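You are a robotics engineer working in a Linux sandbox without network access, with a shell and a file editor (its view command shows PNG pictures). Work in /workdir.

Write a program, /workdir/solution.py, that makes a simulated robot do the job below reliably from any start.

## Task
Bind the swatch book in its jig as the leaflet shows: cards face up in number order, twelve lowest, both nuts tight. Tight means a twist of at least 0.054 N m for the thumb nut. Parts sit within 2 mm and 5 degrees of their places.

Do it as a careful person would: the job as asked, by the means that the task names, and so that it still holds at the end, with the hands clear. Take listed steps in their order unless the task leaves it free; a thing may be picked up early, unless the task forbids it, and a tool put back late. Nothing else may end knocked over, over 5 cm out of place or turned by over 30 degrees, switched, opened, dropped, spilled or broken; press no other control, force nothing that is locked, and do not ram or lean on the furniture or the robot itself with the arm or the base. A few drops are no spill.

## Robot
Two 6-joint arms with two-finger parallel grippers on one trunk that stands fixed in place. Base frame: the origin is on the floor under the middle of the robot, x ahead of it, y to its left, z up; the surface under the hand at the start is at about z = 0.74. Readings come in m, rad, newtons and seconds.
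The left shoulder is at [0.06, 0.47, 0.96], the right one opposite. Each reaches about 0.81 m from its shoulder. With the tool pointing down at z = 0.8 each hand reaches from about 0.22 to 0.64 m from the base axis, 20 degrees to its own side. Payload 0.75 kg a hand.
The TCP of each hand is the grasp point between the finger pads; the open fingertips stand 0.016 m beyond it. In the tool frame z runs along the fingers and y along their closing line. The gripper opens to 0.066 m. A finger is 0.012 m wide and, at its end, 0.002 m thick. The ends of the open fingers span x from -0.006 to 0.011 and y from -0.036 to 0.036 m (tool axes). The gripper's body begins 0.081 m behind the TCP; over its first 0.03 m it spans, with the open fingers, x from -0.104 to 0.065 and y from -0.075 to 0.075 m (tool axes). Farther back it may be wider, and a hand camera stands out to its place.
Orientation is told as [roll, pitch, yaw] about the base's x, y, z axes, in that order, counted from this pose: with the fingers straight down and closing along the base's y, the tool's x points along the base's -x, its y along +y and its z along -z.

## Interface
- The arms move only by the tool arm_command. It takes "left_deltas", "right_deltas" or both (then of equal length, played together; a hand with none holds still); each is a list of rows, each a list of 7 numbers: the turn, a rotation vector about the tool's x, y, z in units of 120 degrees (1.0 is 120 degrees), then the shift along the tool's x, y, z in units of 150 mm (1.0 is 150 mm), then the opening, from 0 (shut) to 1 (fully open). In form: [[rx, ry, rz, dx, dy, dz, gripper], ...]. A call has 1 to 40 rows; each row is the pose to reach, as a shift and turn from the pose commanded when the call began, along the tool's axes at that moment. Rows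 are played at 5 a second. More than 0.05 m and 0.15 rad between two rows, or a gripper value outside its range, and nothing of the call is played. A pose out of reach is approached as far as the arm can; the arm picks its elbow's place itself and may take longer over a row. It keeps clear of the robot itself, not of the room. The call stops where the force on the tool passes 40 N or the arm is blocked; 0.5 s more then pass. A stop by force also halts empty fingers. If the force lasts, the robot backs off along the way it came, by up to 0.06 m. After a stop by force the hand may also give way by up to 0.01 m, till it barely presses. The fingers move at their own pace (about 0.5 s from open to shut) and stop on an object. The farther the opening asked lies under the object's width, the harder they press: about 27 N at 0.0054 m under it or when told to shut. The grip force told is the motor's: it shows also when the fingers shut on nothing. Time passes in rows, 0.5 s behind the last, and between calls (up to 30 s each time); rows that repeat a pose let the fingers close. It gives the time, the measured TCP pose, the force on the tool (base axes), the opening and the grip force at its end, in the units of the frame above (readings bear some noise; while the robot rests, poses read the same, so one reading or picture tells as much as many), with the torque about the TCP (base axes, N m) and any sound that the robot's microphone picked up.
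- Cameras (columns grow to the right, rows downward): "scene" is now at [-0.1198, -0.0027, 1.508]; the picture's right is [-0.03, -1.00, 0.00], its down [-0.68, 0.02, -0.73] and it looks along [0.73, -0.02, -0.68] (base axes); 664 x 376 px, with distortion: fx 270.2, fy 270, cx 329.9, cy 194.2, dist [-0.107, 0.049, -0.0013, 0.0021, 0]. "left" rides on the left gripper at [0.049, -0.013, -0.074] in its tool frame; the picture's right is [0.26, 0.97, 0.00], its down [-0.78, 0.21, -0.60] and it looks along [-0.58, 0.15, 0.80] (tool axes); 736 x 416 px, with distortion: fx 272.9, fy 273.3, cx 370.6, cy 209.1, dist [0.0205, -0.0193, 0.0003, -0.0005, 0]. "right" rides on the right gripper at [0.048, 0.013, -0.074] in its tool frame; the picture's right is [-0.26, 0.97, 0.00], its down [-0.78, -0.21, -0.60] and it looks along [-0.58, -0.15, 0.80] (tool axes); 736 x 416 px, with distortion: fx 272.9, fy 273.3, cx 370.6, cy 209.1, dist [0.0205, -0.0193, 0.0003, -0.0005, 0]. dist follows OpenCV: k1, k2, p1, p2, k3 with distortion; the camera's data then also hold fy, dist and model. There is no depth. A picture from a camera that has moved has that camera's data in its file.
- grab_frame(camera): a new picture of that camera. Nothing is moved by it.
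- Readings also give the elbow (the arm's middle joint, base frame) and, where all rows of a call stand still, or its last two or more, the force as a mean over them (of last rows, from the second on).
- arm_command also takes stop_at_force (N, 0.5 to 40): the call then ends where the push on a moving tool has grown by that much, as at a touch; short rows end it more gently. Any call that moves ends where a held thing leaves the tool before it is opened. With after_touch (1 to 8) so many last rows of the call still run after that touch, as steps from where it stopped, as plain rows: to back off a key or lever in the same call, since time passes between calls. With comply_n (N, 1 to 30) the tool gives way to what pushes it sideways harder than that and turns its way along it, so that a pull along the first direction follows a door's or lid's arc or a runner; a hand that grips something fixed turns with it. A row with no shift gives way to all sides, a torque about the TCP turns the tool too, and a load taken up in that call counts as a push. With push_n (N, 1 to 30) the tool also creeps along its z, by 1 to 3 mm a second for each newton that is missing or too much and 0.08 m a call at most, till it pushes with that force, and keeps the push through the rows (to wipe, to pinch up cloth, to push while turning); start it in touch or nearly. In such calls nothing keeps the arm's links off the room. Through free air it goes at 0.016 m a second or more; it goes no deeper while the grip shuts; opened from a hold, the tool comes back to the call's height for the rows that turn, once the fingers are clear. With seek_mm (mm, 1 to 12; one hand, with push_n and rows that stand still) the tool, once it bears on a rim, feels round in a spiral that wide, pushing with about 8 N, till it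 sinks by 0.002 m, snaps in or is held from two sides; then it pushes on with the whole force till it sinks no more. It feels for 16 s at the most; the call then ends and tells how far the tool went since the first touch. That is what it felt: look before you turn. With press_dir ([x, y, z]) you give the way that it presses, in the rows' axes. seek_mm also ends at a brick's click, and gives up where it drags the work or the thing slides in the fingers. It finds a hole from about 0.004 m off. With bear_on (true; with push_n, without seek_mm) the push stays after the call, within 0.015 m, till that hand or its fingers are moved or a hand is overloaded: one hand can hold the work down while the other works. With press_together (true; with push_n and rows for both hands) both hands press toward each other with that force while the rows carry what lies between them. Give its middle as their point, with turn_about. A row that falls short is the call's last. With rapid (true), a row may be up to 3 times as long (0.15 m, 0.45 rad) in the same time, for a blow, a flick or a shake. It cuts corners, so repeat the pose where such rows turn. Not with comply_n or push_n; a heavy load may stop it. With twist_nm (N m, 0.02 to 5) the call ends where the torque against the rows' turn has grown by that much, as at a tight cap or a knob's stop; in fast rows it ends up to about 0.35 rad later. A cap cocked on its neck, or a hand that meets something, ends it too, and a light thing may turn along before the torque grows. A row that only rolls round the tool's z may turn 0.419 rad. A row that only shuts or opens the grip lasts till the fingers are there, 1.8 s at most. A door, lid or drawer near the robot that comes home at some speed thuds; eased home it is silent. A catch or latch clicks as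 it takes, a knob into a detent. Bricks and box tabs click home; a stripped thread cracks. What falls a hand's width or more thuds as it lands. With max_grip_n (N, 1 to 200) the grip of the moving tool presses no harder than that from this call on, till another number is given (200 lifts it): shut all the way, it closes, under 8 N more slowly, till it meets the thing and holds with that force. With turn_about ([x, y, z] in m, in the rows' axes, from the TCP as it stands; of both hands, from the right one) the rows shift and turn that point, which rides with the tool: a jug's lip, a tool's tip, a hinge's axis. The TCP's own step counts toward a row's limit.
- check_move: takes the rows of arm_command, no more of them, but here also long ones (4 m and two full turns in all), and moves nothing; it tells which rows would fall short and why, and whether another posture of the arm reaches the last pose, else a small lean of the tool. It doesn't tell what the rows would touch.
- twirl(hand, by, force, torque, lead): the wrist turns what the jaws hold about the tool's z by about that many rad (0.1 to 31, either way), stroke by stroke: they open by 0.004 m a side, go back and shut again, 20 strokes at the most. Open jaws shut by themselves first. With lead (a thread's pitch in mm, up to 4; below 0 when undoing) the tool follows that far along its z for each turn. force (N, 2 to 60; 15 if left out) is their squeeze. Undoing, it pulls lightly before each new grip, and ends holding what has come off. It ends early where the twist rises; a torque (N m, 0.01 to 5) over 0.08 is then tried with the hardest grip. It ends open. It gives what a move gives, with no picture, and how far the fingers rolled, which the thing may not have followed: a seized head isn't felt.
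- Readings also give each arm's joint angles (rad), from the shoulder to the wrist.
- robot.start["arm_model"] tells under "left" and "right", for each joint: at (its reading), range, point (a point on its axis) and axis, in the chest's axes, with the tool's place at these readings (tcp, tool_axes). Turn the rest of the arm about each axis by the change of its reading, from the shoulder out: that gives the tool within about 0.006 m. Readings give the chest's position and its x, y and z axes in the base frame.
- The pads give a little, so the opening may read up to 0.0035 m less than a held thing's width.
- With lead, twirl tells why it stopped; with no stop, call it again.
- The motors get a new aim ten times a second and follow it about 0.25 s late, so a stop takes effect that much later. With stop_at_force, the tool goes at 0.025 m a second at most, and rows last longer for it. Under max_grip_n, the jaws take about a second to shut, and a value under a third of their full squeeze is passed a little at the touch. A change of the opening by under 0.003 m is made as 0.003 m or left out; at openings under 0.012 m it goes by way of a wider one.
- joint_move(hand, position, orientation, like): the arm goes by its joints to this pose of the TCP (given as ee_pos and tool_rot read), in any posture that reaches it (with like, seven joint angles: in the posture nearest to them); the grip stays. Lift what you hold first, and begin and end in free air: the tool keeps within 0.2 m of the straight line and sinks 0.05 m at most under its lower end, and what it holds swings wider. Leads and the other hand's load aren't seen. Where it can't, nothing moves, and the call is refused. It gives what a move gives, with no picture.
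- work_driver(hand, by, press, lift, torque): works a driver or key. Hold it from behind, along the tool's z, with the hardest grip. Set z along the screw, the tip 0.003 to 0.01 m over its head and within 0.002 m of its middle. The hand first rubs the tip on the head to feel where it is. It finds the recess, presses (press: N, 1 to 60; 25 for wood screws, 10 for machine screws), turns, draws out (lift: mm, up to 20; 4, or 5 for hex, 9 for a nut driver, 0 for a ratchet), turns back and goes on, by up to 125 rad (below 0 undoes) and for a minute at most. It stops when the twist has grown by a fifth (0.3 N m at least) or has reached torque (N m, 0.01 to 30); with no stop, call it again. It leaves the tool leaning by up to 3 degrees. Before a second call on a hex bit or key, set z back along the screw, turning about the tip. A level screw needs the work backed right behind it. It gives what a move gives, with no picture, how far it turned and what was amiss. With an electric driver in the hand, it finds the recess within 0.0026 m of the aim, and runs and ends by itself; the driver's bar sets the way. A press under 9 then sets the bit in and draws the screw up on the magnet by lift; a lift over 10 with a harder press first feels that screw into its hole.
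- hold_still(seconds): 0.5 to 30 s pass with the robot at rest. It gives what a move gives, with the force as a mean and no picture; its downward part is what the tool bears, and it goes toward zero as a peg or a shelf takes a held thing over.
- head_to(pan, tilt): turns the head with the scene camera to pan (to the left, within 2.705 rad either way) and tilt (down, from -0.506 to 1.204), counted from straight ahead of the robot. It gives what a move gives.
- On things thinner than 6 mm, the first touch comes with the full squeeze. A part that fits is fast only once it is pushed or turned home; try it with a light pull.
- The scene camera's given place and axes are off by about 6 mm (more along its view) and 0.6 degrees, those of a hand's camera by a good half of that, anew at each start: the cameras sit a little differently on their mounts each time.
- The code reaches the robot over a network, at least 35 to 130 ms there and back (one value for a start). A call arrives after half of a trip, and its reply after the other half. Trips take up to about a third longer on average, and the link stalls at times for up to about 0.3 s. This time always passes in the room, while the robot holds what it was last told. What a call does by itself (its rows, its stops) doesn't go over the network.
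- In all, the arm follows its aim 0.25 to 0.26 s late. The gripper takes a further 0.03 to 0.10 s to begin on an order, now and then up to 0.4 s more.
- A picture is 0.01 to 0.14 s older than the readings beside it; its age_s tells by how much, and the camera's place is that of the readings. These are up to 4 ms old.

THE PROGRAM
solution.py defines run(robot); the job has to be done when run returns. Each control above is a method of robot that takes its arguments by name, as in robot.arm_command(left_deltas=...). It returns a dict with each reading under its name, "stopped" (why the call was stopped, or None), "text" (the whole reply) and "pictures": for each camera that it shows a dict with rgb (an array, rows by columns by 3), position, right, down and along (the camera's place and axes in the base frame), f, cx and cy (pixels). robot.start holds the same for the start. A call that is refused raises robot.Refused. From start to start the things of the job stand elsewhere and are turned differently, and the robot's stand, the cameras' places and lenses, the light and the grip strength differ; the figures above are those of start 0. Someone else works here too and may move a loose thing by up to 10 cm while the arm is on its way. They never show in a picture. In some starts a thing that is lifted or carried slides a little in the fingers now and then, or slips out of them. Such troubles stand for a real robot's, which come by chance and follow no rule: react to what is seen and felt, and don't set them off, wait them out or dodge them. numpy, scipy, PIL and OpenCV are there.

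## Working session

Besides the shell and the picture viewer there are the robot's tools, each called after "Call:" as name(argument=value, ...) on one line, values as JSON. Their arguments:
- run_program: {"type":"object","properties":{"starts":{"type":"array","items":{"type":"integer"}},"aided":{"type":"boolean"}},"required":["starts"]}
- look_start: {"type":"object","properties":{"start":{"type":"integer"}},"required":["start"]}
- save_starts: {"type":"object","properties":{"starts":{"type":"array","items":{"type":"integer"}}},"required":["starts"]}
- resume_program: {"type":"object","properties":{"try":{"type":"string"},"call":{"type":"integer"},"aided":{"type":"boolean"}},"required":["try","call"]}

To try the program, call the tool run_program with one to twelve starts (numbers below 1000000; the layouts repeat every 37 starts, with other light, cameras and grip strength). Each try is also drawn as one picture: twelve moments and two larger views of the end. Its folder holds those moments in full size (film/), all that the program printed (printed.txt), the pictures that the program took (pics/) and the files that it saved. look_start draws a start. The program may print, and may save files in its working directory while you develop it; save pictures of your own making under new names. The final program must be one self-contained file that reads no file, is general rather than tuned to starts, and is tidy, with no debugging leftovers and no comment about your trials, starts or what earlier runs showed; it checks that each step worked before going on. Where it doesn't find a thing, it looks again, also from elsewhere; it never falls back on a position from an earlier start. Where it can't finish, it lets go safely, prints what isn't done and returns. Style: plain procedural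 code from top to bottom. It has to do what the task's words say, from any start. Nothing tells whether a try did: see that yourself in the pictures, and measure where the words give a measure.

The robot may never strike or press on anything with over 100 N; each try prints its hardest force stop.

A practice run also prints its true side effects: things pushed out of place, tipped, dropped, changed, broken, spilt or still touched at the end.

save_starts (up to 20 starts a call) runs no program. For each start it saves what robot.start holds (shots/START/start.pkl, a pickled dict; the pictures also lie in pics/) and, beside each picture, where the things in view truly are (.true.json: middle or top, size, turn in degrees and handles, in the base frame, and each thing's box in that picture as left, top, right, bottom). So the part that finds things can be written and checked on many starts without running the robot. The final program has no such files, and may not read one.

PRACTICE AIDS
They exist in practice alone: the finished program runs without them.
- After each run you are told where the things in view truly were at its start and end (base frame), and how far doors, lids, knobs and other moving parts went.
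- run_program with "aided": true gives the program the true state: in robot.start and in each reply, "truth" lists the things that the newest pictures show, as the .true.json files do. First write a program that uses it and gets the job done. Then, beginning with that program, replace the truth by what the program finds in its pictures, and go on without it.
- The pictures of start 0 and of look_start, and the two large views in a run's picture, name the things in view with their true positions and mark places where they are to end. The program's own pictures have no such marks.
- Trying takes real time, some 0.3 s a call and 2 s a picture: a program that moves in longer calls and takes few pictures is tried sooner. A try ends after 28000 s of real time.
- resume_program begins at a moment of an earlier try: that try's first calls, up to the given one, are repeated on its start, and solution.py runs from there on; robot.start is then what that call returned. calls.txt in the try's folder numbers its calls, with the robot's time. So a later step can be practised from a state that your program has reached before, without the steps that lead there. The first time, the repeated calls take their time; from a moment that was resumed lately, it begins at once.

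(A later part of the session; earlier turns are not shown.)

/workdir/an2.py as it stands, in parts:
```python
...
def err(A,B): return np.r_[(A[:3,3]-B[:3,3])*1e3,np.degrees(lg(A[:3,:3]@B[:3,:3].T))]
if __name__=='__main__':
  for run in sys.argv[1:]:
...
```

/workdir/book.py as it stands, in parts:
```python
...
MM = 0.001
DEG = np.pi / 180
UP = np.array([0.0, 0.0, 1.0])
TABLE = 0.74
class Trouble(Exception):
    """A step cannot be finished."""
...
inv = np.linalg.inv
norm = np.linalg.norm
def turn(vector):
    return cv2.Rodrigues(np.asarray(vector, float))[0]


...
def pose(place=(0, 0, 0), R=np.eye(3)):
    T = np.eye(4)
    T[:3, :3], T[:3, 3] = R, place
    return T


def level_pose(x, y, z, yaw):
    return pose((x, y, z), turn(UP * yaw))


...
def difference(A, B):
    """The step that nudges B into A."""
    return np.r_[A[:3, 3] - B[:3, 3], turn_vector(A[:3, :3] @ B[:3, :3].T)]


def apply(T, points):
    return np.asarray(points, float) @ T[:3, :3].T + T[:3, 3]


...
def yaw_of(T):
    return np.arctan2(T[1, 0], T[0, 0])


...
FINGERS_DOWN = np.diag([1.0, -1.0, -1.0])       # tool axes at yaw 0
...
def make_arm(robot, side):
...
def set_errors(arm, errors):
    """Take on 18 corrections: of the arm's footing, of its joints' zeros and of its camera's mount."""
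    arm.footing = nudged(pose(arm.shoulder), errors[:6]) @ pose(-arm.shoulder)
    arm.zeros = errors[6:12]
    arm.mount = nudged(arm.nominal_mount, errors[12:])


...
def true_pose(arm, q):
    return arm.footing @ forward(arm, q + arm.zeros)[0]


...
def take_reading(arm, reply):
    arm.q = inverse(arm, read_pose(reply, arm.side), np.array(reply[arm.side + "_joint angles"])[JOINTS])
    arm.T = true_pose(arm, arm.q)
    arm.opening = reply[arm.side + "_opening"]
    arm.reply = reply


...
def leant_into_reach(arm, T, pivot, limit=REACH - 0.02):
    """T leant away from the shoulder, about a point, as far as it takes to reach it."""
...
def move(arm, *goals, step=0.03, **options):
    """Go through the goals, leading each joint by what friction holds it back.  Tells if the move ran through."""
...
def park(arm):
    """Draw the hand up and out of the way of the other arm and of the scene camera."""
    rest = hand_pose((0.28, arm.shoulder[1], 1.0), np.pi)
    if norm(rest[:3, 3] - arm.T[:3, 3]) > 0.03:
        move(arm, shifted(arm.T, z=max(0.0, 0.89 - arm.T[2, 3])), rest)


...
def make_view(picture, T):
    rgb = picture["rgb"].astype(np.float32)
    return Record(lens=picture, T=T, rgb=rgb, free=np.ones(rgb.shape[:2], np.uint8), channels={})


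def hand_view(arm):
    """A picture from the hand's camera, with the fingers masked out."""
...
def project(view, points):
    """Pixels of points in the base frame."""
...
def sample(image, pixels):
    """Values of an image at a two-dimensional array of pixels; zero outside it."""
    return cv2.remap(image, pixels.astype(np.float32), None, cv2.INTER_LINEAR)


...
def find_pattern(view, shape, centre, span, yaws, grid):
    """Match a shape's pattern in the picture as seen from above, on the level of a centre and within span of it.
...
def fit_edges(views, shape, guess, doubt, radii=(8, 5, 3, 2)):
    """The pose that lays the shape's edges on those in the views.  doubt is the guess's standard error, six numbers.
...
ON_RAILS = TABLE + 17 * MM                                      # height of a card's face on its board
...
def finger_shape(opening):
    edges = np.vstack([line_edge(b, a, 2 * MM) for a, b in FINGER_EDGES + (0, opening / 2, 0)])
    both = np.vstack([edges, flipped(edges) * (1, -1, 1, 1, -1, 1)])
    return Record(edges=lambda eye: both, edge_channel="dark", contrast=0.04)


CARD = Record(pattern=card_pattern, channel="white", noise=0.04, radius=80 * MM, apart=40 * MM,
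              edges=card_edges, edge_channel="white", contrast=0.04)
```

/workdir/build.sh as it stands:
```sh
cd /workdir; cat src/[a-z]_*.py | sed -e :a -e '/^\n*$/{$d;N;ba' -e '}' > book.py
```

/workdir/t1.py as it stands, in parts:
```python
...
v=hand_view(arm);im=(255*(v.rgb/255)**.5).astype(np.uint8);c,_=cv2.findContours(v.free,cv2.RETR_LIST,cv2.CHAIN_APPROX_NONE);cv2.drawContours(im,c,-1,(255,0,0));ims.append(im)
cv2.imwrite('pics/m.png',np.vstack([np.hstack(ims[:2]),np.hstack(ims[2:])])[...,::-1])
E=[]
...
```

```bash
cd /workdir; cat > t3.py <<'E'
import pickle,numpy as np
np.set_printoptions(precision=2,suppress=True,linewidth=200)
o=[x for x in pickle.load(open('col.pkl','rb')) if x[3]<.03 and np.isfinite(x[4]).all() and np.isfinite(x[5]).all()]
k=np.array([x[2] for x in o]);C=np.array([x[4] for x in o]);W=np.array([x[5] for x in o])
print(len(o),np.percentile(W.max(1),[0,10,50,90,100]))
R=C/W
for i in range(12): print(i+1,(k==i).sum(),np.median(R[k==i],0),R[k==i].min(0),R[k==i].max(0))
for name,F in(('ratio',R),('log',np.log(R+.1))):
    M=np.array([np.median(F[k==i],0) for i in range(12)]);S=np.cov((F-M[k]).T);print(np.linalg.eigh(S)[0]**.5,np.linalg.eigh(S)[1][:,2])
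    D=np.einsum('nij,jk,nik->ni',F[:,None]-M,np.linalg.inv(S),F[:,None]-M)**.5
    print(name,[(o[j][:2],k[j]+1,D[j].argmin()+1) for j in np.where(D.argmin(1)!=k)[0]]);d=D[np.arange(len(k)),k];print(np.percentile(d,[50,90,99,100]))
# gain model
M=np.array([np.median(R[(k==i)&(W.max(1)<250)],0) for i in range(12)]);print(M.round(2).tolist())
G=np.array([.85,.92,1,1.08,1.16,1.25,1.35,1.5])
D=np.linalg.norm(R[:,None,None]-np.minimum(M[:,None]*G[:,None],1),axis=-1)+np.abs(np.log(G))*.1;D=D.min(2)
print([(o[j][:2],k[j]+1,D[j].argmin()+1) for j in np.where(D.argmin(1)!=k)[0]]);d=D[np.arange(len(k)),k];print(np.percentile(d,[50,90,99,100]));D[np.arange(len(k)),k]=9;print(np.percentile(D.min(1)-d,[0,1,10,50]))
E
python t3.py
```

```text
389 [ 43.92 227.3  248.55 254.98 255.  ]
1 41 [1.   1.   0.39] [0.25 0.23 0.22] [5.77 6.42 2.11]
2 57 [0.92 0.73 0.29] [0.84 0.67 0.24] [1.   0.79 0.38]
3 31 [1.   0.57 0.29] [0.99 0.52 0.22] [1.05 0.69 0.47]
4 36 [0.97 0.26 0.28] [0.94 0.22 0.25] [1.   0.37 0.4 ]
5 16 [1.   0.66 0.79] [1.   0.64 0.76] [1.03 0.69 0.88]
6 26 [0.62 0.34 0.78] [0.58 0.3  0.42] [2.61 1.52 3.69]
7 26 [0.22 0.32 0.83] [0.18 0.27 0.77] [0.27 0.44 1.12]
8 10 [0.31 0.86 0.88] [0.24 0.33 0.32] [0.73 0.96 1.  ]
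9 42 [0.37 0.67 0.29] [0.32 0.62 0.23] [0.47 0.8  0.39]
10 47 [0.63 0.35 0.25] [0.59 0.31 0.21] [1.11 0.85 1.24]
11 8 [0.76 0.78 0.83] [0.72 0.75 0.79] [0.87 0.89 0.96]
12 49 [0.3  0.29 0.31] [0.25 0.25 0.27] [0.38 0.37 0.4 ]
[0.06 0.13 0.41] [-0.64 -0.68 -0.36]
ratio [((4, 'left'), np.int64(8), np.int64(12)), ((11, 'right'), np.int64(1), np.int64(12)), ((15, 'left'), np.int64(8), np.int64(12)), ((18, 'left'), np.int64(8), np.int64(10)), ((18, 'left'), np.int64(6), np.int64(12)), ((19, 'left'), np.int64(10), np.int64(6)), ((21, 'left'), np.int64(3), np.int64(10)), ((23, 'left'), np.int64(6), np.int64(10)), ((23, 'left'), np.int64(8), np.int64(12))]
[ 0.23  0.71  8.97 19.32]
[0.06 0.11 0.24] [-0.48 -0.61 -0.64]
log [((4, 'left'), np.int64(8), np.int64(12)), ((11, 'right'), np.int64(1), np.int64(12)), ((15, 'left'), np.int64(8), np.int64(11)), ((18, 'left'), np.int64(8), np.int64(10)), ((18, 'left'), np.int64(6), np.int64(11)), ((19, 'right'), np.int64(10), np.int64(5)), ((19, 'left'), np.int64(10), np.int64(5)), ((21, 'left'), np.int64(1), np.int64(11)), ((23, 'left'), np.int64(6), np.int64(10)), ((23, 'left'), np.int64(8), np.int64(11))]
[ 0.52  1.34  9.59 12.39]
[[1.0, 1.0, 0.41999998688697815], [0.8999999761581421, 0.7300000190734863, 0.28999999165534973], [1.0099999904632568, 0.550000011920929, 0.27000001072883606], [0.9599999785423279, 0.25999999046325684, 0.2800000011920929], [1.0099999904632568, 0.6600000262260437, 0.7799999713897705], [0.6200000047683716, 0.33000001311302185, 0.7799999713897705], [0.2199999988079071, 0.3199999928474426, 0.8299999833106995], [0.33000001311302185, 0.7099999785423279, 0.6600000262260437], [0.3499999940395355, 0.6600000262260437, 0.28999999165534973], [0.6200000047683716, 0.3400000035762787, 0.25], [0.7300000190734863, 0.7599999904632568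, 0.8100000023841858], [0.28999999165534973, 0.28999999165534973, 0.3100000023841858]]
[((0, 'left'), np.int64(1), np.int64(2)), ((0, 'left'), np.int64(6), np.int64(11)), ((2, 'left'), np.int64(1), np.int64(2)), ((3, 'left'), np.int64(1), np.int64(11)), ((4, 'left'), np.int64(8), np.int64(12)), ((9, 'right'), np.int64(1), np.int64(2)), ((11, 'right'), np.int64(1), np.int64(12)), ((15, 'right'), np.int64(1), np.int64(2)), ((15, 'left'), np.int64(8), np.int64(11)), ((17, 'left'), np.int64(1), np.int64(2)), ((18, 'left'), np.int64(8), np.int64(10)), ((18, 'left'), np.int64(6), np.int64(11)), ((19, 'left'), np.int64(10), np.int64(5)), ((22, 'right'), np.int64(1), np.int64(2)), ((23, 'left'), np.int64(6), np.int64(10)), ((23, 'left'), np.int64(8), np.int64(10)), ((24, 'left'), np.int64(1), np.int64(2)), ((28, 'right'), np.int64(1), np.int64(2)), ((28, 'left'), np.int64(1), np.int64(2))]
[0.03 0.07 0.53 7.41]
[-0.82 -0.2   0.04  0.23]
```

```bash
cd /workdir; cat >> src/d_shapes.py <<'E'
E
cat > src/e_survey.py <<'E'
# ---------------------------------------------------------------- survey: the cards' places and the arms' errors

# The swatch of cards 1 to 12 as the leaflet shows it, as a share of the card's white.
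SWATCH_COLOURS = np.array([[1.0, 1.0, 0.39], [0.92, 0.73, 0.29], [1.0, 0.57, 0.29], [0.97, 0.26, 0.28],
                           [1.0, 0.66, 0.79], [0.62, 0.34, 0.78], [0.22, 0.32, 0.83], [0.31, 0.86, 0.88],
                           [0.37, 0.67, 0.29], [0.63, 0.35, 0.25], [0.76, 0.78, 0.83], [0.3, 0.29, 0.31]])
ERROR_SIZES = np.r_[[6 * MM] * 3, [0.6 * DEG] * 3, [1.5 * DEG] * 6, [4 * MM] * 3, [0.25 * DEG] * 3]


def view_pose(arm, point, yaw, distance, lean=(0, 0, 0)):
    """A pose from which the hand's camera sees a point clear of the fingers."""
    R = turn(lean) @ turn(UP * yaw) @ FINGERS_DOWN
    return leant_into_reach(arm, pose(point - R @ (0.049 - 0.3 * distance, 0, distance - 0.074), R), np.asarray(point))


def patch_colour(view, T, box):
    x, y = np.meshgrid(np.linspace(*box[:2], 12), np.linspace(*box[2:], 8))
    pixels = project(view, apply(T, np.stack([x, y, 0 * x], -1)))
    free = sample(view.free.astype(np.float32), pixels) > 0.99
    return np.median(sample(view.rgb, pixels)[free], 0) if free.sum() > 20 else np.full(3, np.nan)


def swatch_colour(view, T):
    return patch_colour(view, T, np.array([5, 35, -19, 9]) * MM) / patch_colour(view, T, np.array([44, 62, -10, 10]) * MM)


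def sighting(view, fit, floor, **more):
    """A fitted pose in the camera's frame, with the matrix that turns a miss in its own axes into standard errors."""
    axes = np.kron(np.eye(2), fit.T[:3, :3])
    spread = axes.T @ inv(fit.information + np.eye(6)) @ axes + np.diag(np.repeat(floor, 3) ** 2)
    return Record(T=inv(view.T) @ fit.T, scale=np.linalg.cholesky(inv(spread)).T, **more)


def sight_fingers(arm):
    view = make_view(hand_view(arm).lens, arm.nominal_mount)
    fit = fit_edges([view], finger_shape(arm.opening), np.eye(4), [4 * MM] * 3 + [0.25 * DEG] * 3, (24, 14, 8, 4, 2, 2))
    if fit.support < 0.6:
        raise Trouble(f"the {arm.side} camera does not show its fingers")
    arm.fingers, arm.sightings = sighting(view, fit, (0.05 * MM, 0.1 * DEG)), []
    set_errors(arm, np.r_[np.zeros(12), difference(inv(arm.fingers.T), arm.nominal_mount)])


def sight_cards(view, cards):
    """Add the cards in a view to the arm's sightings, and those not seen before to the list of cards."""
    for _, guess in find_pattern(view, CARD, (0.47, 0, ON_RAILS), (0.3, 0.65), np.arange(0, 360, 15) * DEG, 4 * MM)[:18]:
        fit = fit_edges([view], CARD, guess, [10 * MM] * 3 + [5 * DEG] * 3, (8, 5, 3, 2, 2))
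        colour = swatch_colour(view, fit.T)
        if fit.support < 0.8 or fit.seen < 0.7 or not np.isfinite(colour).all():
            continue
        costs = [norm(card.T[:2, 3] - fit.T[:2, 3]) / 0.07 + norm(card.colours[0] - colour) / 0.4 for card in cards]
        if min(costs, default=1) >= 1:
            cards.append(Record(T=level_pose(*fit.T[:2, 3], ON_RAILS, yaw_of(fit.T)), colours=[]))
            costs.append(0)
        cards[np.argmin(costs)].colours.append(colour)
        view.arm.sightings.append(sighting(view, fit, (0.2 * MM, 0.1 * DEG), q=tuple(view.q), card=np.argmin(costs)))


def calibrate(arms, cards):
    """Find the arms' errors and the cards' places that explain all sightings.  Gives the typical misfit."""
    def miss(seen, T):
        D = inv(seen.T) @ T
        error = seen.scale @ np.r_[D[:3, 3], cv2.Rodrigues(D[:3, :3])[0][:, 0]]
        return error / (1 + error @ error / 30) ** 0.25

    def misses(unknowns):
        result = []
        for card, (x, y, yaw) in zip(cards, unknowns[18 * len(arms):].reshape(-1, 3)):
            card.T = level_pose(x, y, ON_RAILS, yaw)
        for arm, errors in zip(arms, unknowns[:18 * len(arms)].reshape(-1, 18)):
            set_errors(arm, errors)
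            cameras = {q: inv(true_pose(arm, q) @ arm.mount) for q in {seen.q for seen in arm.sightings}}
            result += [errors / ERROR_SIZES, miss(arm.fingers, inv(arm.mount))]
            result += [miss(seen, cameras[seen.q] @ cards[seen.card].T) for seen in arm.sightings]
        return np.concatenate(result)

    first = np.concatenate([arm.errors for arm in arms] + [(*card.T[:2, 3], yaw_of(card.T)) for card in cards])
    misfit = misses(least_squares(misses, first, x_scale=0.01, ftol=1e-3, max_nfev=12).x)
    for arm in arms:
        take_reading(arm, arm.reply)
    return np.sqrt(np.mean(misfit ** 2))


def survey(arms):
    """Look at the cards from many postures.  Gives their poses by number and leaves the arms calibrated."""
    cards = []
    for arm in arms:
        park(arm)
        sight_fingers(arm)
    for arm in arms:
        side = np.sign(arm.shoulder[1])
        for y in (0.33, 0.1):
            move(arm, view_pose(arm, (0.42, side * y, ON_RAILS), np.pi, 0.32))
            sight_cards(hand_view(arm), cards)
            calibrate(arms, cards)
        if not cards:
            raise Trouble("no cards are in sight")
        places = np.array([card.T[:3, 3] for card in cards])
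        middle = places[np.argsort(-side * places[:, 1])[:4]].mean(0)
        for x, y, yaw, distance, lean in ((-.04, -.12, 90, .2, (0, 0)), (.02, -.06, 90, .15, (20, 0)),
                                          (-.06, .0, 90, .16, (-20, 10)), (.0, .0, 135, .25, (0, -25)),
                                          (-.06, .0, 180, .15, (0, 15)), (.0, -.04, 235, .2, (15, -10)),
                                          (-.04, -.08, 270, .17, (-15, 0))):
            move(arm, view_pose(arm, middle + (x, side * y, 0), yaw * DEG, distance, np.r_[lean, 0] * DEG))
            sight_cards(hand_view(arm), cards)
        misfit = calibrate(arms, cards)
        print(arm.side, len(cards), len(arm.sightings), misfit)
        park(arm)
    colours = np.array([np.median(card.colours, 0) for card in cards])
    found, numbers = linear_sum_assignment(norm(colours[:, None] - SWATCH_COLOURS, axis=2))
    return {number + 1: cards[k].T for k, number in zip(found, numbers)}


E
python - <<'E'
s=open('/workdir/src/b_arm.py').read()
s=s.replace("    arm.zeros = errors[6:12]\n","    arm.errors, arm.zeros = errors, errors[6:12]\n")
open('/workdir/src/b_arm.py','w').write(s)
E
sh build.sh
cat > dev.py <<'E'
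# dev hooks: record views, compare with truth
import sys,pickle,time,copy
sys.path.insert(0,'/workdir')
import book
from book import *
np.set_printoptions(precision=2,suppress=True,linewidth=200)
NAMES='lemon ochre orange scarlet rose violet ultramarine turquoise sap burnt slate lamp'.split()
VIEWS=[]
_hv=book.hand_view
def hv(arm,*a,**k):
    v=_hv(arm,*a,**k)
    VIEWS.append(dict(side=arm.side,q=arm.q,T=v.T,tool=arm.T,opening=arm.opening,lens={k:x for k,x in v.lens.items() if k!='rgb'},png=cv2.imencode('.png',v.lens['rgb'])[1],free=cv2.imencode('.png',v.free)[1],t=arm.reply['t'],tag=TAG[0]))
    return v
TAG=['']
book.hand_view=hv;hand_view=hv
def save(**k): pickle.dump(dict(views=VIEWS,**k),open('log.pkl','wb'))
def load_view(d):
    v=make_view(dict(d['lens'],rgb=cv2.imdecode(d['png'],1)),d['T']);v.free=cv2.imdecode(d['free'],0);v.tool=d['tool'];v.q=d['q'];v.opening=d['opening'];v.side=d['side'];v.tag=d.get('tag');return v
def truth(r): return {t['name'].split()[0]:t for t in r.get('truth',[])}
def armstate(arm): return {k:v for k,v in vars(arm).items() if k not in('robot','reply')}
E
cat > solution.py <<'E'
import sys
sys.path.insert(0,'/workdir')
from dev import *
def run(robot):
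    t0=time.time();tr=truth(robot.start)
    arms=[make_arm(robot,s) for s in('left','right')]
    try:
        cards=survey(arms)
        print(time.time()-t0,time.process_time(),arms[1].reply['t'])
        for n,T in sorted(cards.items()):
            t=tr.get(NAMES[n-1])
            if t: print(n,(T[:2,3]-t['centre'][:2])*1e3,round(yaw_of(T)/DEG-t['yaw']-180,1),end='; ')
        for a in arms: print(a.errors[:3]*1e3,a.errors[3:12]/DEG,a.errors[12:15]*1e3,a.errors[15:]/DEG,a.bias/DEG,a.slack/DEG)
        save(cards=cards,arms=[armstate(a) for a in arms])
        jig=np.array(tr['binding']['centre']);jig[2]=.765
        arm=arms[0];TAG[0]='jig'
        for dx,dy,yaw,d,lean in((0,0,90,.2,(0,0)),(0,.05,90,.13,(0,0)),(0,-.05,90,.13,(0,0)),(0,.05,180,.14,(0,-25)),(0,-.05,180,.14,(0,-25)),(0,.05,135,.14,(-30,0)),(0,-.05,135,.15,(-35,-10))):
            move(arm,view_pose(arm,jig+(dx,dy,0),yaw*DEG,d,np.r_[lean,0]*DEG));hand_view(arm)
        park(arm);arm=arms[1]
        for dx,dy,yaw,d,lean in((0,.05,270,.14,(30,0)),(0,-.05,270,.14,(20,0))):
            move(arm,view_pose(arm,jig+(dx,dy,0),yaw*DEG,d,np.r_[lean,0]*DEG));hand_view(arm)
        for name in('back','spine','front'):
            TAG[0]=name;p=np.array(tr[name]['centre'])
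            for yaw,d,lean in((180,.19,(0,0)),(130,.17,(-20,0)),(230,.17,(20,0))):
                move(arm,view_pose(arm,p,yaw*DEG,d-.04*(name=='spine'),np.r_[lean,0]*DEG));hand_view(arm)
        TAG[0]='sweep'
        for x,y in((.34,0),(.34,-.25),(.34,-.5),(.58,-.5),(.58,-.25)):
            move(arm,view_pose(arm,(x,y,TABLE),np.pi,.24));hand_view(arm)
        park(arm)
    finally:
        save(cards=cards,arms=[armstate(a) for a in arms],truth=tr)
E
```

```text
(no output)
```

Call:
run_program(starts=[3,4], aided=true)

```text
start 3: the program ran to its end; ended at 158 s after 90 calls; force stops 0; side effects: none; picture: runs/008_start3/film.png
truly, at the start (base frame, m): binding jig middle [0.435, -0.04, 0.757], turned -90.0 degrees; back cover middle [0.33, -0.311, 0.777], turned 90.0 degrees; lemon yellow swatch card middle [0.476, 0.173, 0.755], turned -87.0 degrees; ochre swatch card middle [0.389, -0.227, 0.755], turned -91.0 degrees; orange swatch card middle [0.305, 0.315, 0.755], turned -87.0 degrees; scarlet swatch card middle [0.558, 0.177, 0.755], turned -87.0 degrees; rose swatch card middle [0.468, -0.379, 0.755], turned -91.0 degrees; violet swatch card middle [0.387, 0.319, 0.755], turned -87.0 degrees; ultramarine swatch card middle [0.387, -0.377, 0.755], turned -91.0 degrees; turquoise swatch card middle [0.468, 0.323, 0.755], turned -87.0 degrees; sap green swatch card middle [0.312, 0.165, 0.755], turned -87.0 degrees; burnt sienna swatch card middle [0.471, -0.229, 0.755], turned -91.0 degrees; slate grey swatch card middle [0.55, 0.327, 0.755], turned -87.0 degrees; lamp black swatch card middle [0.394, 0.169, 0.755], turned -87.0 degrees; front cover middle [0.553, -0.23, 0.755], turned -91.0 degrees; spine bar middle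 [0.292, -0.077, 0.742], turned 89.0 degrees
truly, at the end (base frame, m): binding jig middle [0.435, -0.04, 0.757], turned -90.0 degrees; back cover middle [0.33, -0.311, 0.777], turned 90.0 degrees; lemon yellow swatch card middle [0.476, 0.173, 0.755], turned -87.0 degrees; ochre swatch card middle [0.389, -0.227, 0.755], turned -91.0 degrees; orange swatch card middle [0.305, 0.315, 0.755], turned -87.0 degrees; scarlet swatch card middle [0.558, 0.177, 0.755], turned -87.0 degrees; rose swatch card middle [0.468, -0.379, 0.755], turned -91.0 degrees; violet swatch card middle [0.387, 0.319, 0.755], turned -87.0 degrees; ultramarine swatch card middle [0.387, -0.377, 0.755], turned -91.0 degrees; turquoise swatch card middle [0.468, 0.323, 0.755], turned -87.0 degrees; sap green swatch card middle [0.312, 0.165, 0.755], turned -87.0 degrees; burnt sienna swatch card middle [0.471, -0.229, 0.755], turned -91.0 degrees; slate grey swatch card middle [0.55, 0.327, 0.755], turned -87.0 degrees; lamp black swatch card middle [0.394, 0.169, 0.755], turned -87.0 degrees; front cover middle [0.553, -0.23, 0.755], turned -91.0 degrees; spine bar middle [0.292, -0.077, 0.742], turned 89.0 degrees
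left 13 40 0.7471848659663501
right 13 23 0.7409781435999498
66.01272916793823 12.281061142 77.5
1 [ 1.75 -0.91] -0.3; 2 [ 2.42 -0.68] -0.2; 3 [ 2.07 -0.54] -0.3; 4 [ 1.7  -1.12] -0.3; 5 [ 2.29 -0.37] -0.3; 6 [ 1.98 -1.06] -0.3; 7 [ 1.91 -0.77] -0.1; 8 [ 2.78 -1.38] -0.4; 9 [ 2.37 -1.25] -0.3; 10 [ 2.42 -0.21] -0.2; 11 [ 2.39 -1.78] -0.4; 12 [ 2.07 -0.86] -0.3; [ 0.36 -0.3   1.59] [-0.27 -0.32  0.06 -0.39  0.53 -0.08  1.31 -0.49 -3.76] [ 4.39  0.46 -9.03] [ 0.37 -0.1   0.04] [ 0.12  0.18 -0.31 -0.74  0.22  0.5 ] [0.21 0.48 0.6  0.27 0.24 0.07]
[-0.34  0.3   1.47] [ 0.15  0.24 -0.01 -0.04  0.2  -0.34 -0.3  -0.45 -1.24] [ 1.01 -0.54  1.55] [-0.33  0.09  0.1 ] [ 0.09 -0.03 -0.12 -0.27 -0.04  0.08] [0.17 0.5  0.4  0.05 0.24 0.38]

start 4: the program ran to its end; ended at 160 s after 90 calls; force stops 0; side effects: none; picture: runs/008_start4/film.png
truly, at the start (base frame, m): binding jig middle [0.435, 0.01, 0.757], turned -90.0 degrees; back cover middle [0.497, -0.42, 0.771], turned -172.0 degrees; lemon yellow swatch card middle [0.466, 0.203, 0.755], turned -93.0 degrees; ochre swatch card middle [0.368, -0.172, 0.755], turned -92.0 degrees; orange swatch card middle [0.309, 0.361, 0.755], turned -93.0 degrees; scarlet swatch card middle [0.547, 0.199, 0.755], turned -93.0 degrees; rose swatch card middle [0.443, -0.324, 0.755], turned -92.0 degrees; violet swatch card middle [0.391, 0.357, 0.755], turned -93.0 degrees; ultramarine swatch card middle [0.362, -0.322, 0.755], turned -92.0 degrees; turquoise swatch card middle [0.473, 0.353, 0.755], turned -93.0 degrees; sap green swatch card middle [0.302, 0.211, 0.755], turned -93.0 degrees; burnt sienna swatch card middle [0.45, -0.176, 0.755], turned -92.0 degrees; slate grey swatch card middle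 [0.555, 0.349, 0.755], turned -93.0 degrees; lamp black swatch card middle [0.384, 0.207, 0.755], turned -93.0 degrees; front cover middle [0.532, -0.179, 0.755], turned -92.0 degrees; spine bar middle [0.616, -0.299, 0.742], turned 38.0 degrees
truly, at the end (base frame, m): binding jig middle [0.435, 0.01, 0.757], turned -90.0 degrees; back cover middle [0.497, -0.42, 0.771], turned -172.0 degrees; lemon yellow swatch card middle [0.466, 0.203, 0.755], turned -93.0 degrees; ochre swatch card middle [0.368, -0.172, 0.755], turned -92.0 degrees; orange swatch card middle [0.309, 0.361, 0.755], turned -93.0 degrees; scarlet swatch card middle [0.547, 0.199, 0.755], turned -93.0 degrees; rose swatch card middle [0.443, -0.324, 0.755], turned -92.0 degrees; violet swatch card middle [0.391, 0.357, 0.755], turned -93.0 degrees; ultramarine swatch card middle [0.362, -0.322, 0.755], turned -92.0 degrees; turquoise swatch card middle [0.473, 0.353, 0.755], turned -93.0 degrees; sap green swatch card middle [0.302, 0.211, 0.755], turned -93.0 degrees; burnt sienna swatch card middle [0.45, -0.176, 0.755], turned -92.0 degrees; slate grey swatch card middle [0.555, 0.349, 0.755], turned -93.0 degrees; lamp black swatch card middle [0.384, 0.207, 0.755], turned -93.0 degrees; front cover middle [0.532, -0.179, 0.755], turned -92.0 degrees; spine bar middle [0.616, -0.299, 0.742], turned 38.0 degrees
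left 12 36 0.5926441792597756
right 12 21 0.6017223360229641
66.39033651351929 11.913247041 78.3
1 [ 3.49 -2.24] -0.3; 2 [ 1.48 -1.94] -0.9; 3 [ 5.57 -0.94] -0.2; 4 [ 5.02 -2.96] -0.2; 5 [ 0.1  -2.35] -0.8; 6 [ 5.53 -1.81] -0.2; 7 [-0.08 -1.87] -1.0; 8 [ 5.38 -2.53] -0.3; 9 [ 149.41 -391.32] 0.3; 10 [ 1.43 -2.12] -1.0; 11 [ 4.95 -3.3 ] -0.2; 12 [ 3.89 -1.78] -0.2; [-0.77  1.58  0.96] [-0.09  0.34 -0.08  0.5   0.01 -0.36 -0.06 -1.73 -1.74] [-4.27 -1.2   1.15] [ 0.03 -0.11 -0.1 ] [ 0.15  0.11 -0.13 -0.56  0.04  0.3 ] [0.19 0.45 0.63 0.23 0.17 0.24]
[ 0.78 -1.58  1.55] [ 0.34 -0.21 -0.05 -0.29  0.85 -0.55  0.47  0.69  0.07] [-2.46 -2.41  2.8 ] [-0.03 -0.06  0.07] [ 0.17  0.12 -0.15 -0.52 -0.03  0.2 ] [0.12 0.44 0.51 0.05 0.27 0.12]
```

```bash
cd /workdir
cat > show.py <<'E'
# show.py run out cols scale idx...   (views from log.pkl, with mask outline)
from dev import *
def outline(v):
    im=v.rgb.astype(np.uint8).copy();c,_=cv2.findContours(v.free,cv2.RETR_LIST,cv2.CHAIN_APPROX_NONE);cv2.drawContours(im,c,-1,(255,0,0));return im
def grid(ims,cols,out):
    H=max(i.shape[0] for i in ims);W=max(i.shape[1] for i in ims);M=np.zeros(((len(ims)+cols-1)//cols*H,cols*W,3),np.uint8)
    for k,i in enumerate(ims): M[k//cols*H:k//cols*H+i.shape[0],k%cols*W:k%cols*W+i.shape[1]]=i
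    cv2.imwrite(out,M[...,::-1])
if __name__=='__main__':
    L=pickle.load(open(f'runs/{sys.argv[1]}/log.pkl','rb'));cols=int(sys.argv[2]);sc=float(sys.argv[3]);ims=[]
    idx=[]
    for a in sys.argv[4:]: idx+=list(range(*map(int,a.split(':')))) if ':' in a else [int(a)]
    for k in idx:
        v=load_view(L['views'][k]);im=cv2.resize(outline(v),None,fx=sc,fy=sc,interpolation=cv2.INTER_AREA if sc<1 else cv2.INTER_CUBIC);cv2.putText(im,f'{k} {v.side} {v.tag}',(4,im.shape[0]-6),0,.6,(255,0,255),2);ims.append(im)
    grid(ims,cols,'pics/m.png')
E
python show.py 008_start4 3 0.7 2:20
```

```text
(no output)
```

View /workdir/pics/m.png

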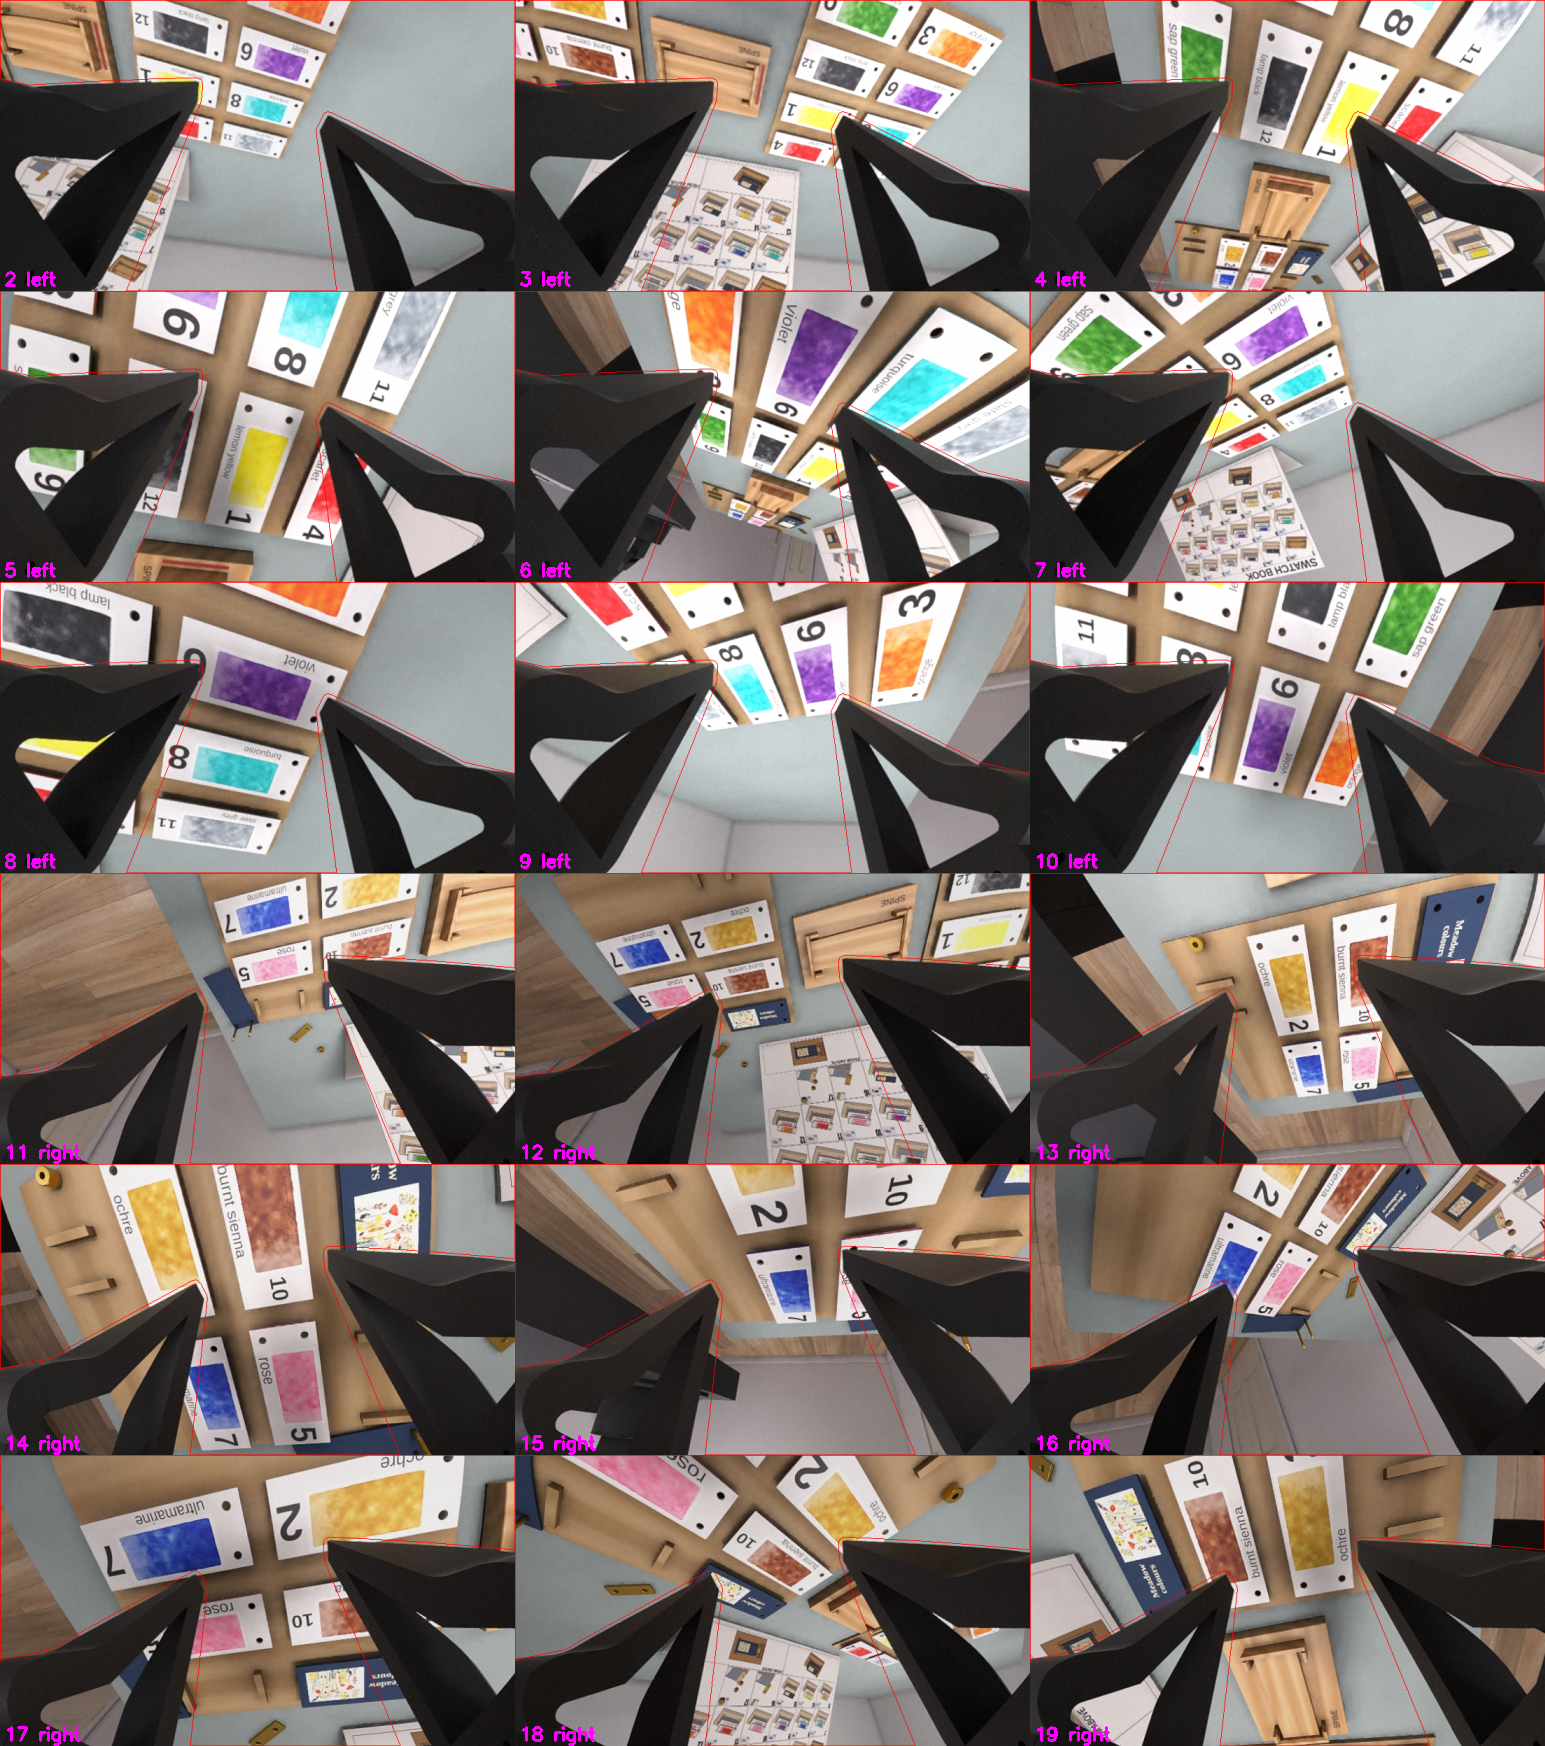

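```bash
cd /workdir; python show.py 008_start3 2 1.1 20:28
```

```text
(no output)
```

View /workdir/pics/m.png

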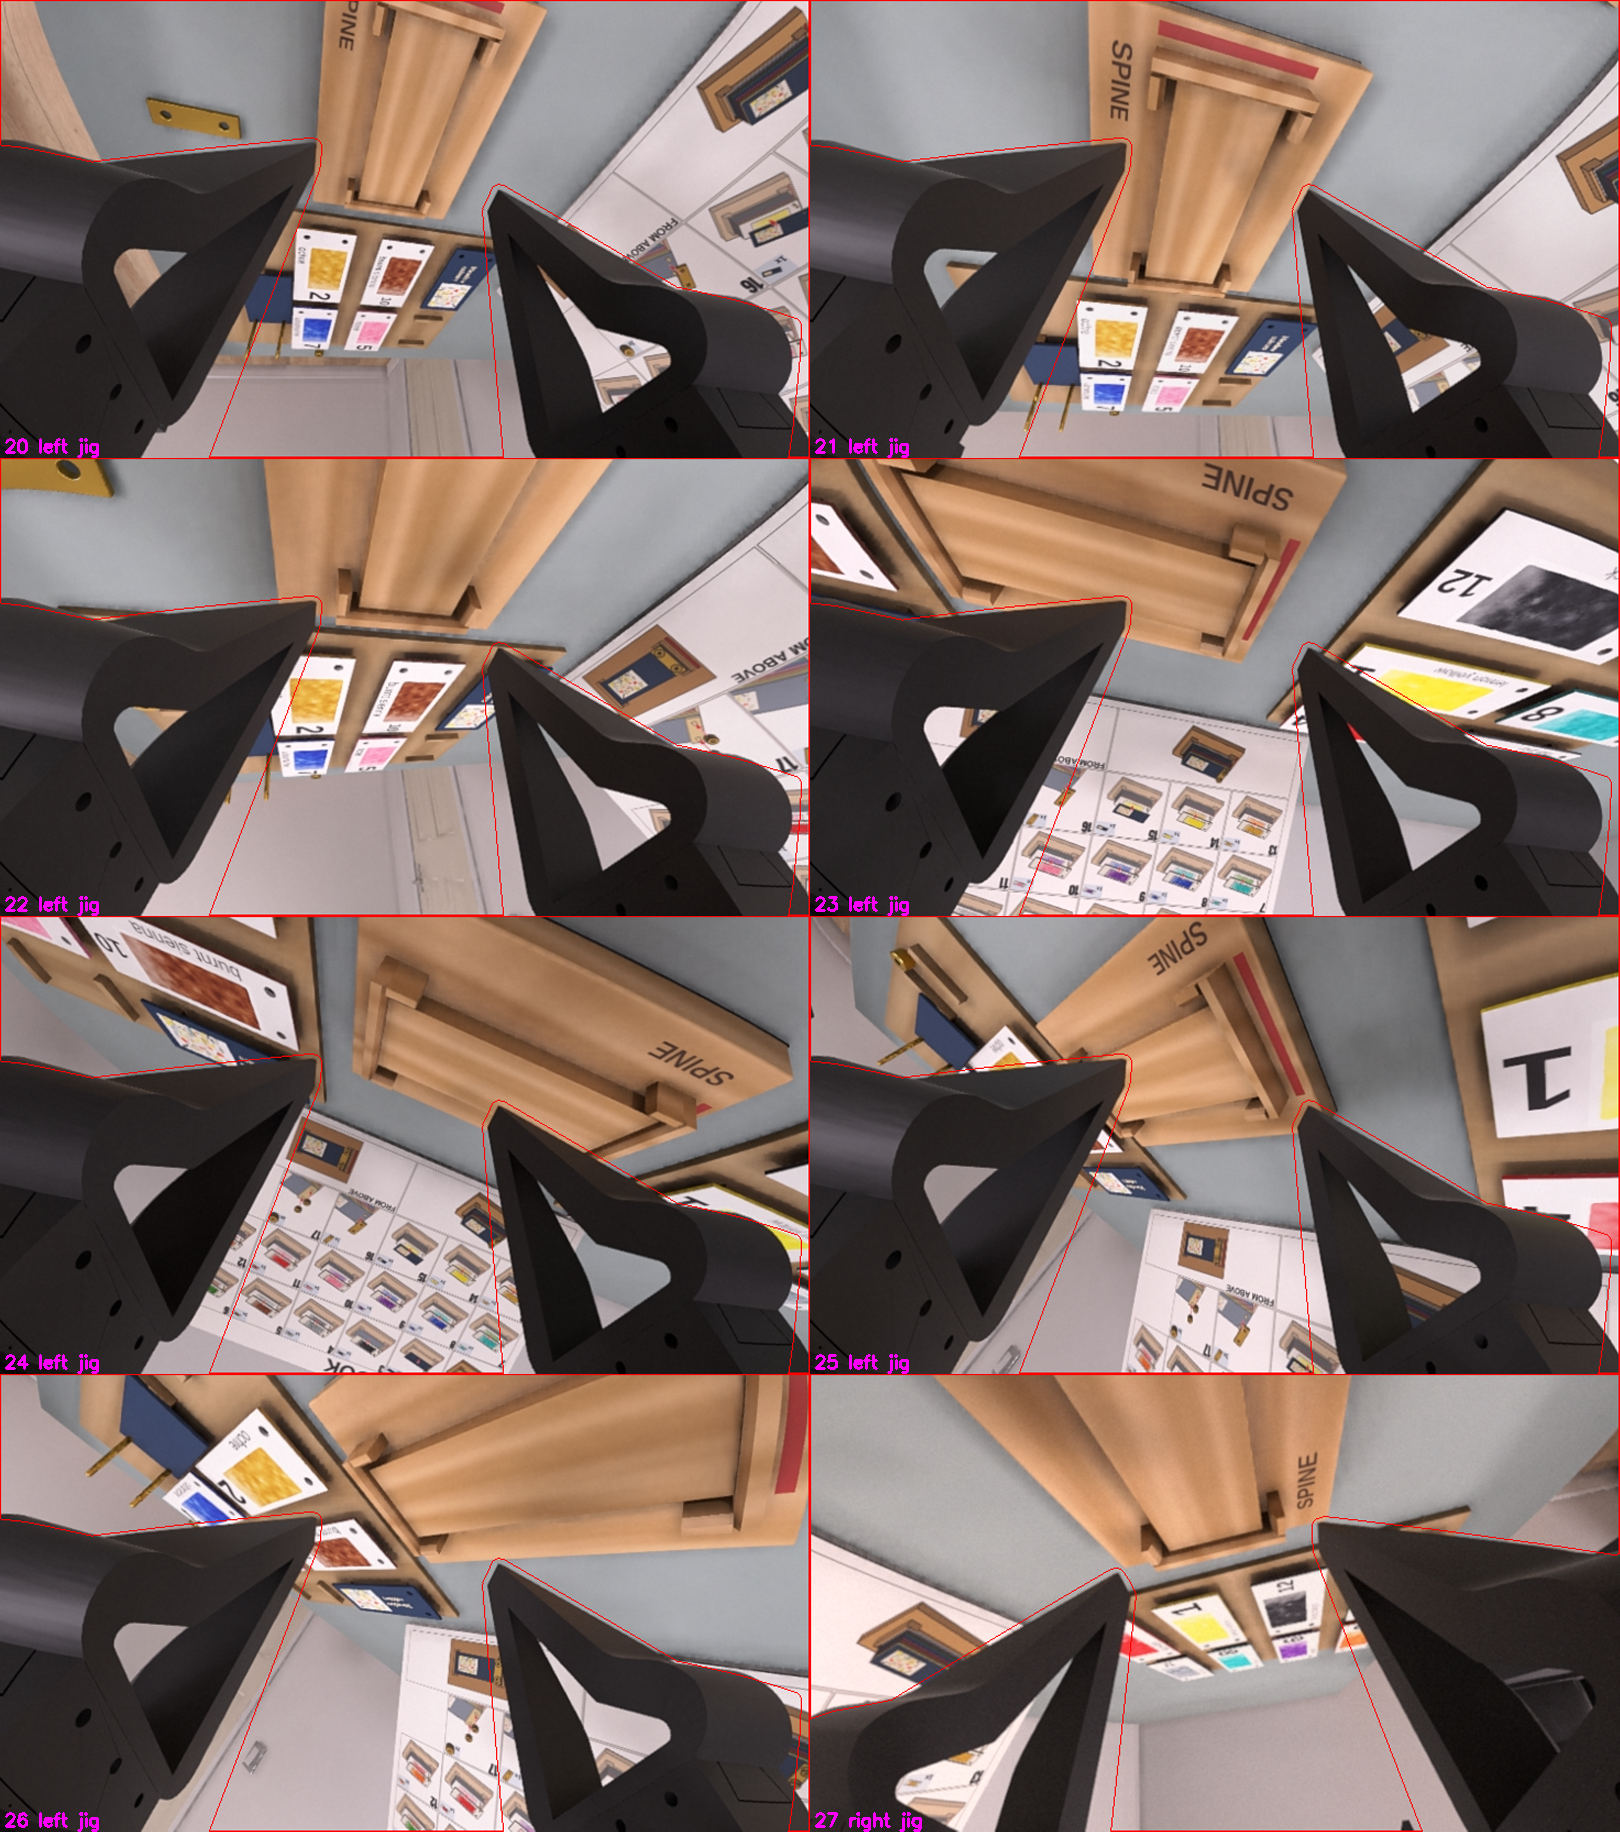

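```bash
cd /workdir; cat > rect.py <<'E'
from show import *
def rect(v,T,z,box,res):
    xs=np.arange(box[0],box[1],res);ys=np.arange(box[3],box[2],-res)
    X,Y=np.meshgrid(xs,ys);P=apply(T,np.stack([X,Y,0*X+z],-1)*MM)
    im=cv2.remap(v.rgb,project(v,P).astype(np.float32),None,cv2.INTER_CUBIC).clip(0,255).astype(np.uint8)
    for x in range(int(np.ceil(box[0]/10))*10,int(box[1]),10):
        for y in range(int(np.ceil(box[2]/10))*10,int(box[3]),10): cv2.circle(im,(int((x-box[0])/res),int((box[3]-y)/res)),1,(0,0,255) if x%50 and y%50 else (0,255,0),-1)
    cv2.putText(im,f'z={z}',(4,14),0,.5,(255,0,255));return im
if __name__=='__main__':
    L=pickle.load(open('runs/008_start3/log.pkl','rb'));T=level_pose(.437,-.0408,TABLE,np.radians(89.7))
    grid([rect(load_view(L['views'][k]),T,z,(-95,95,-70,70),.25) for k in(21,23,26) for z in(12,34)],2,'pics/m.png')
E
python rect.py
```

```text
(no output)
```

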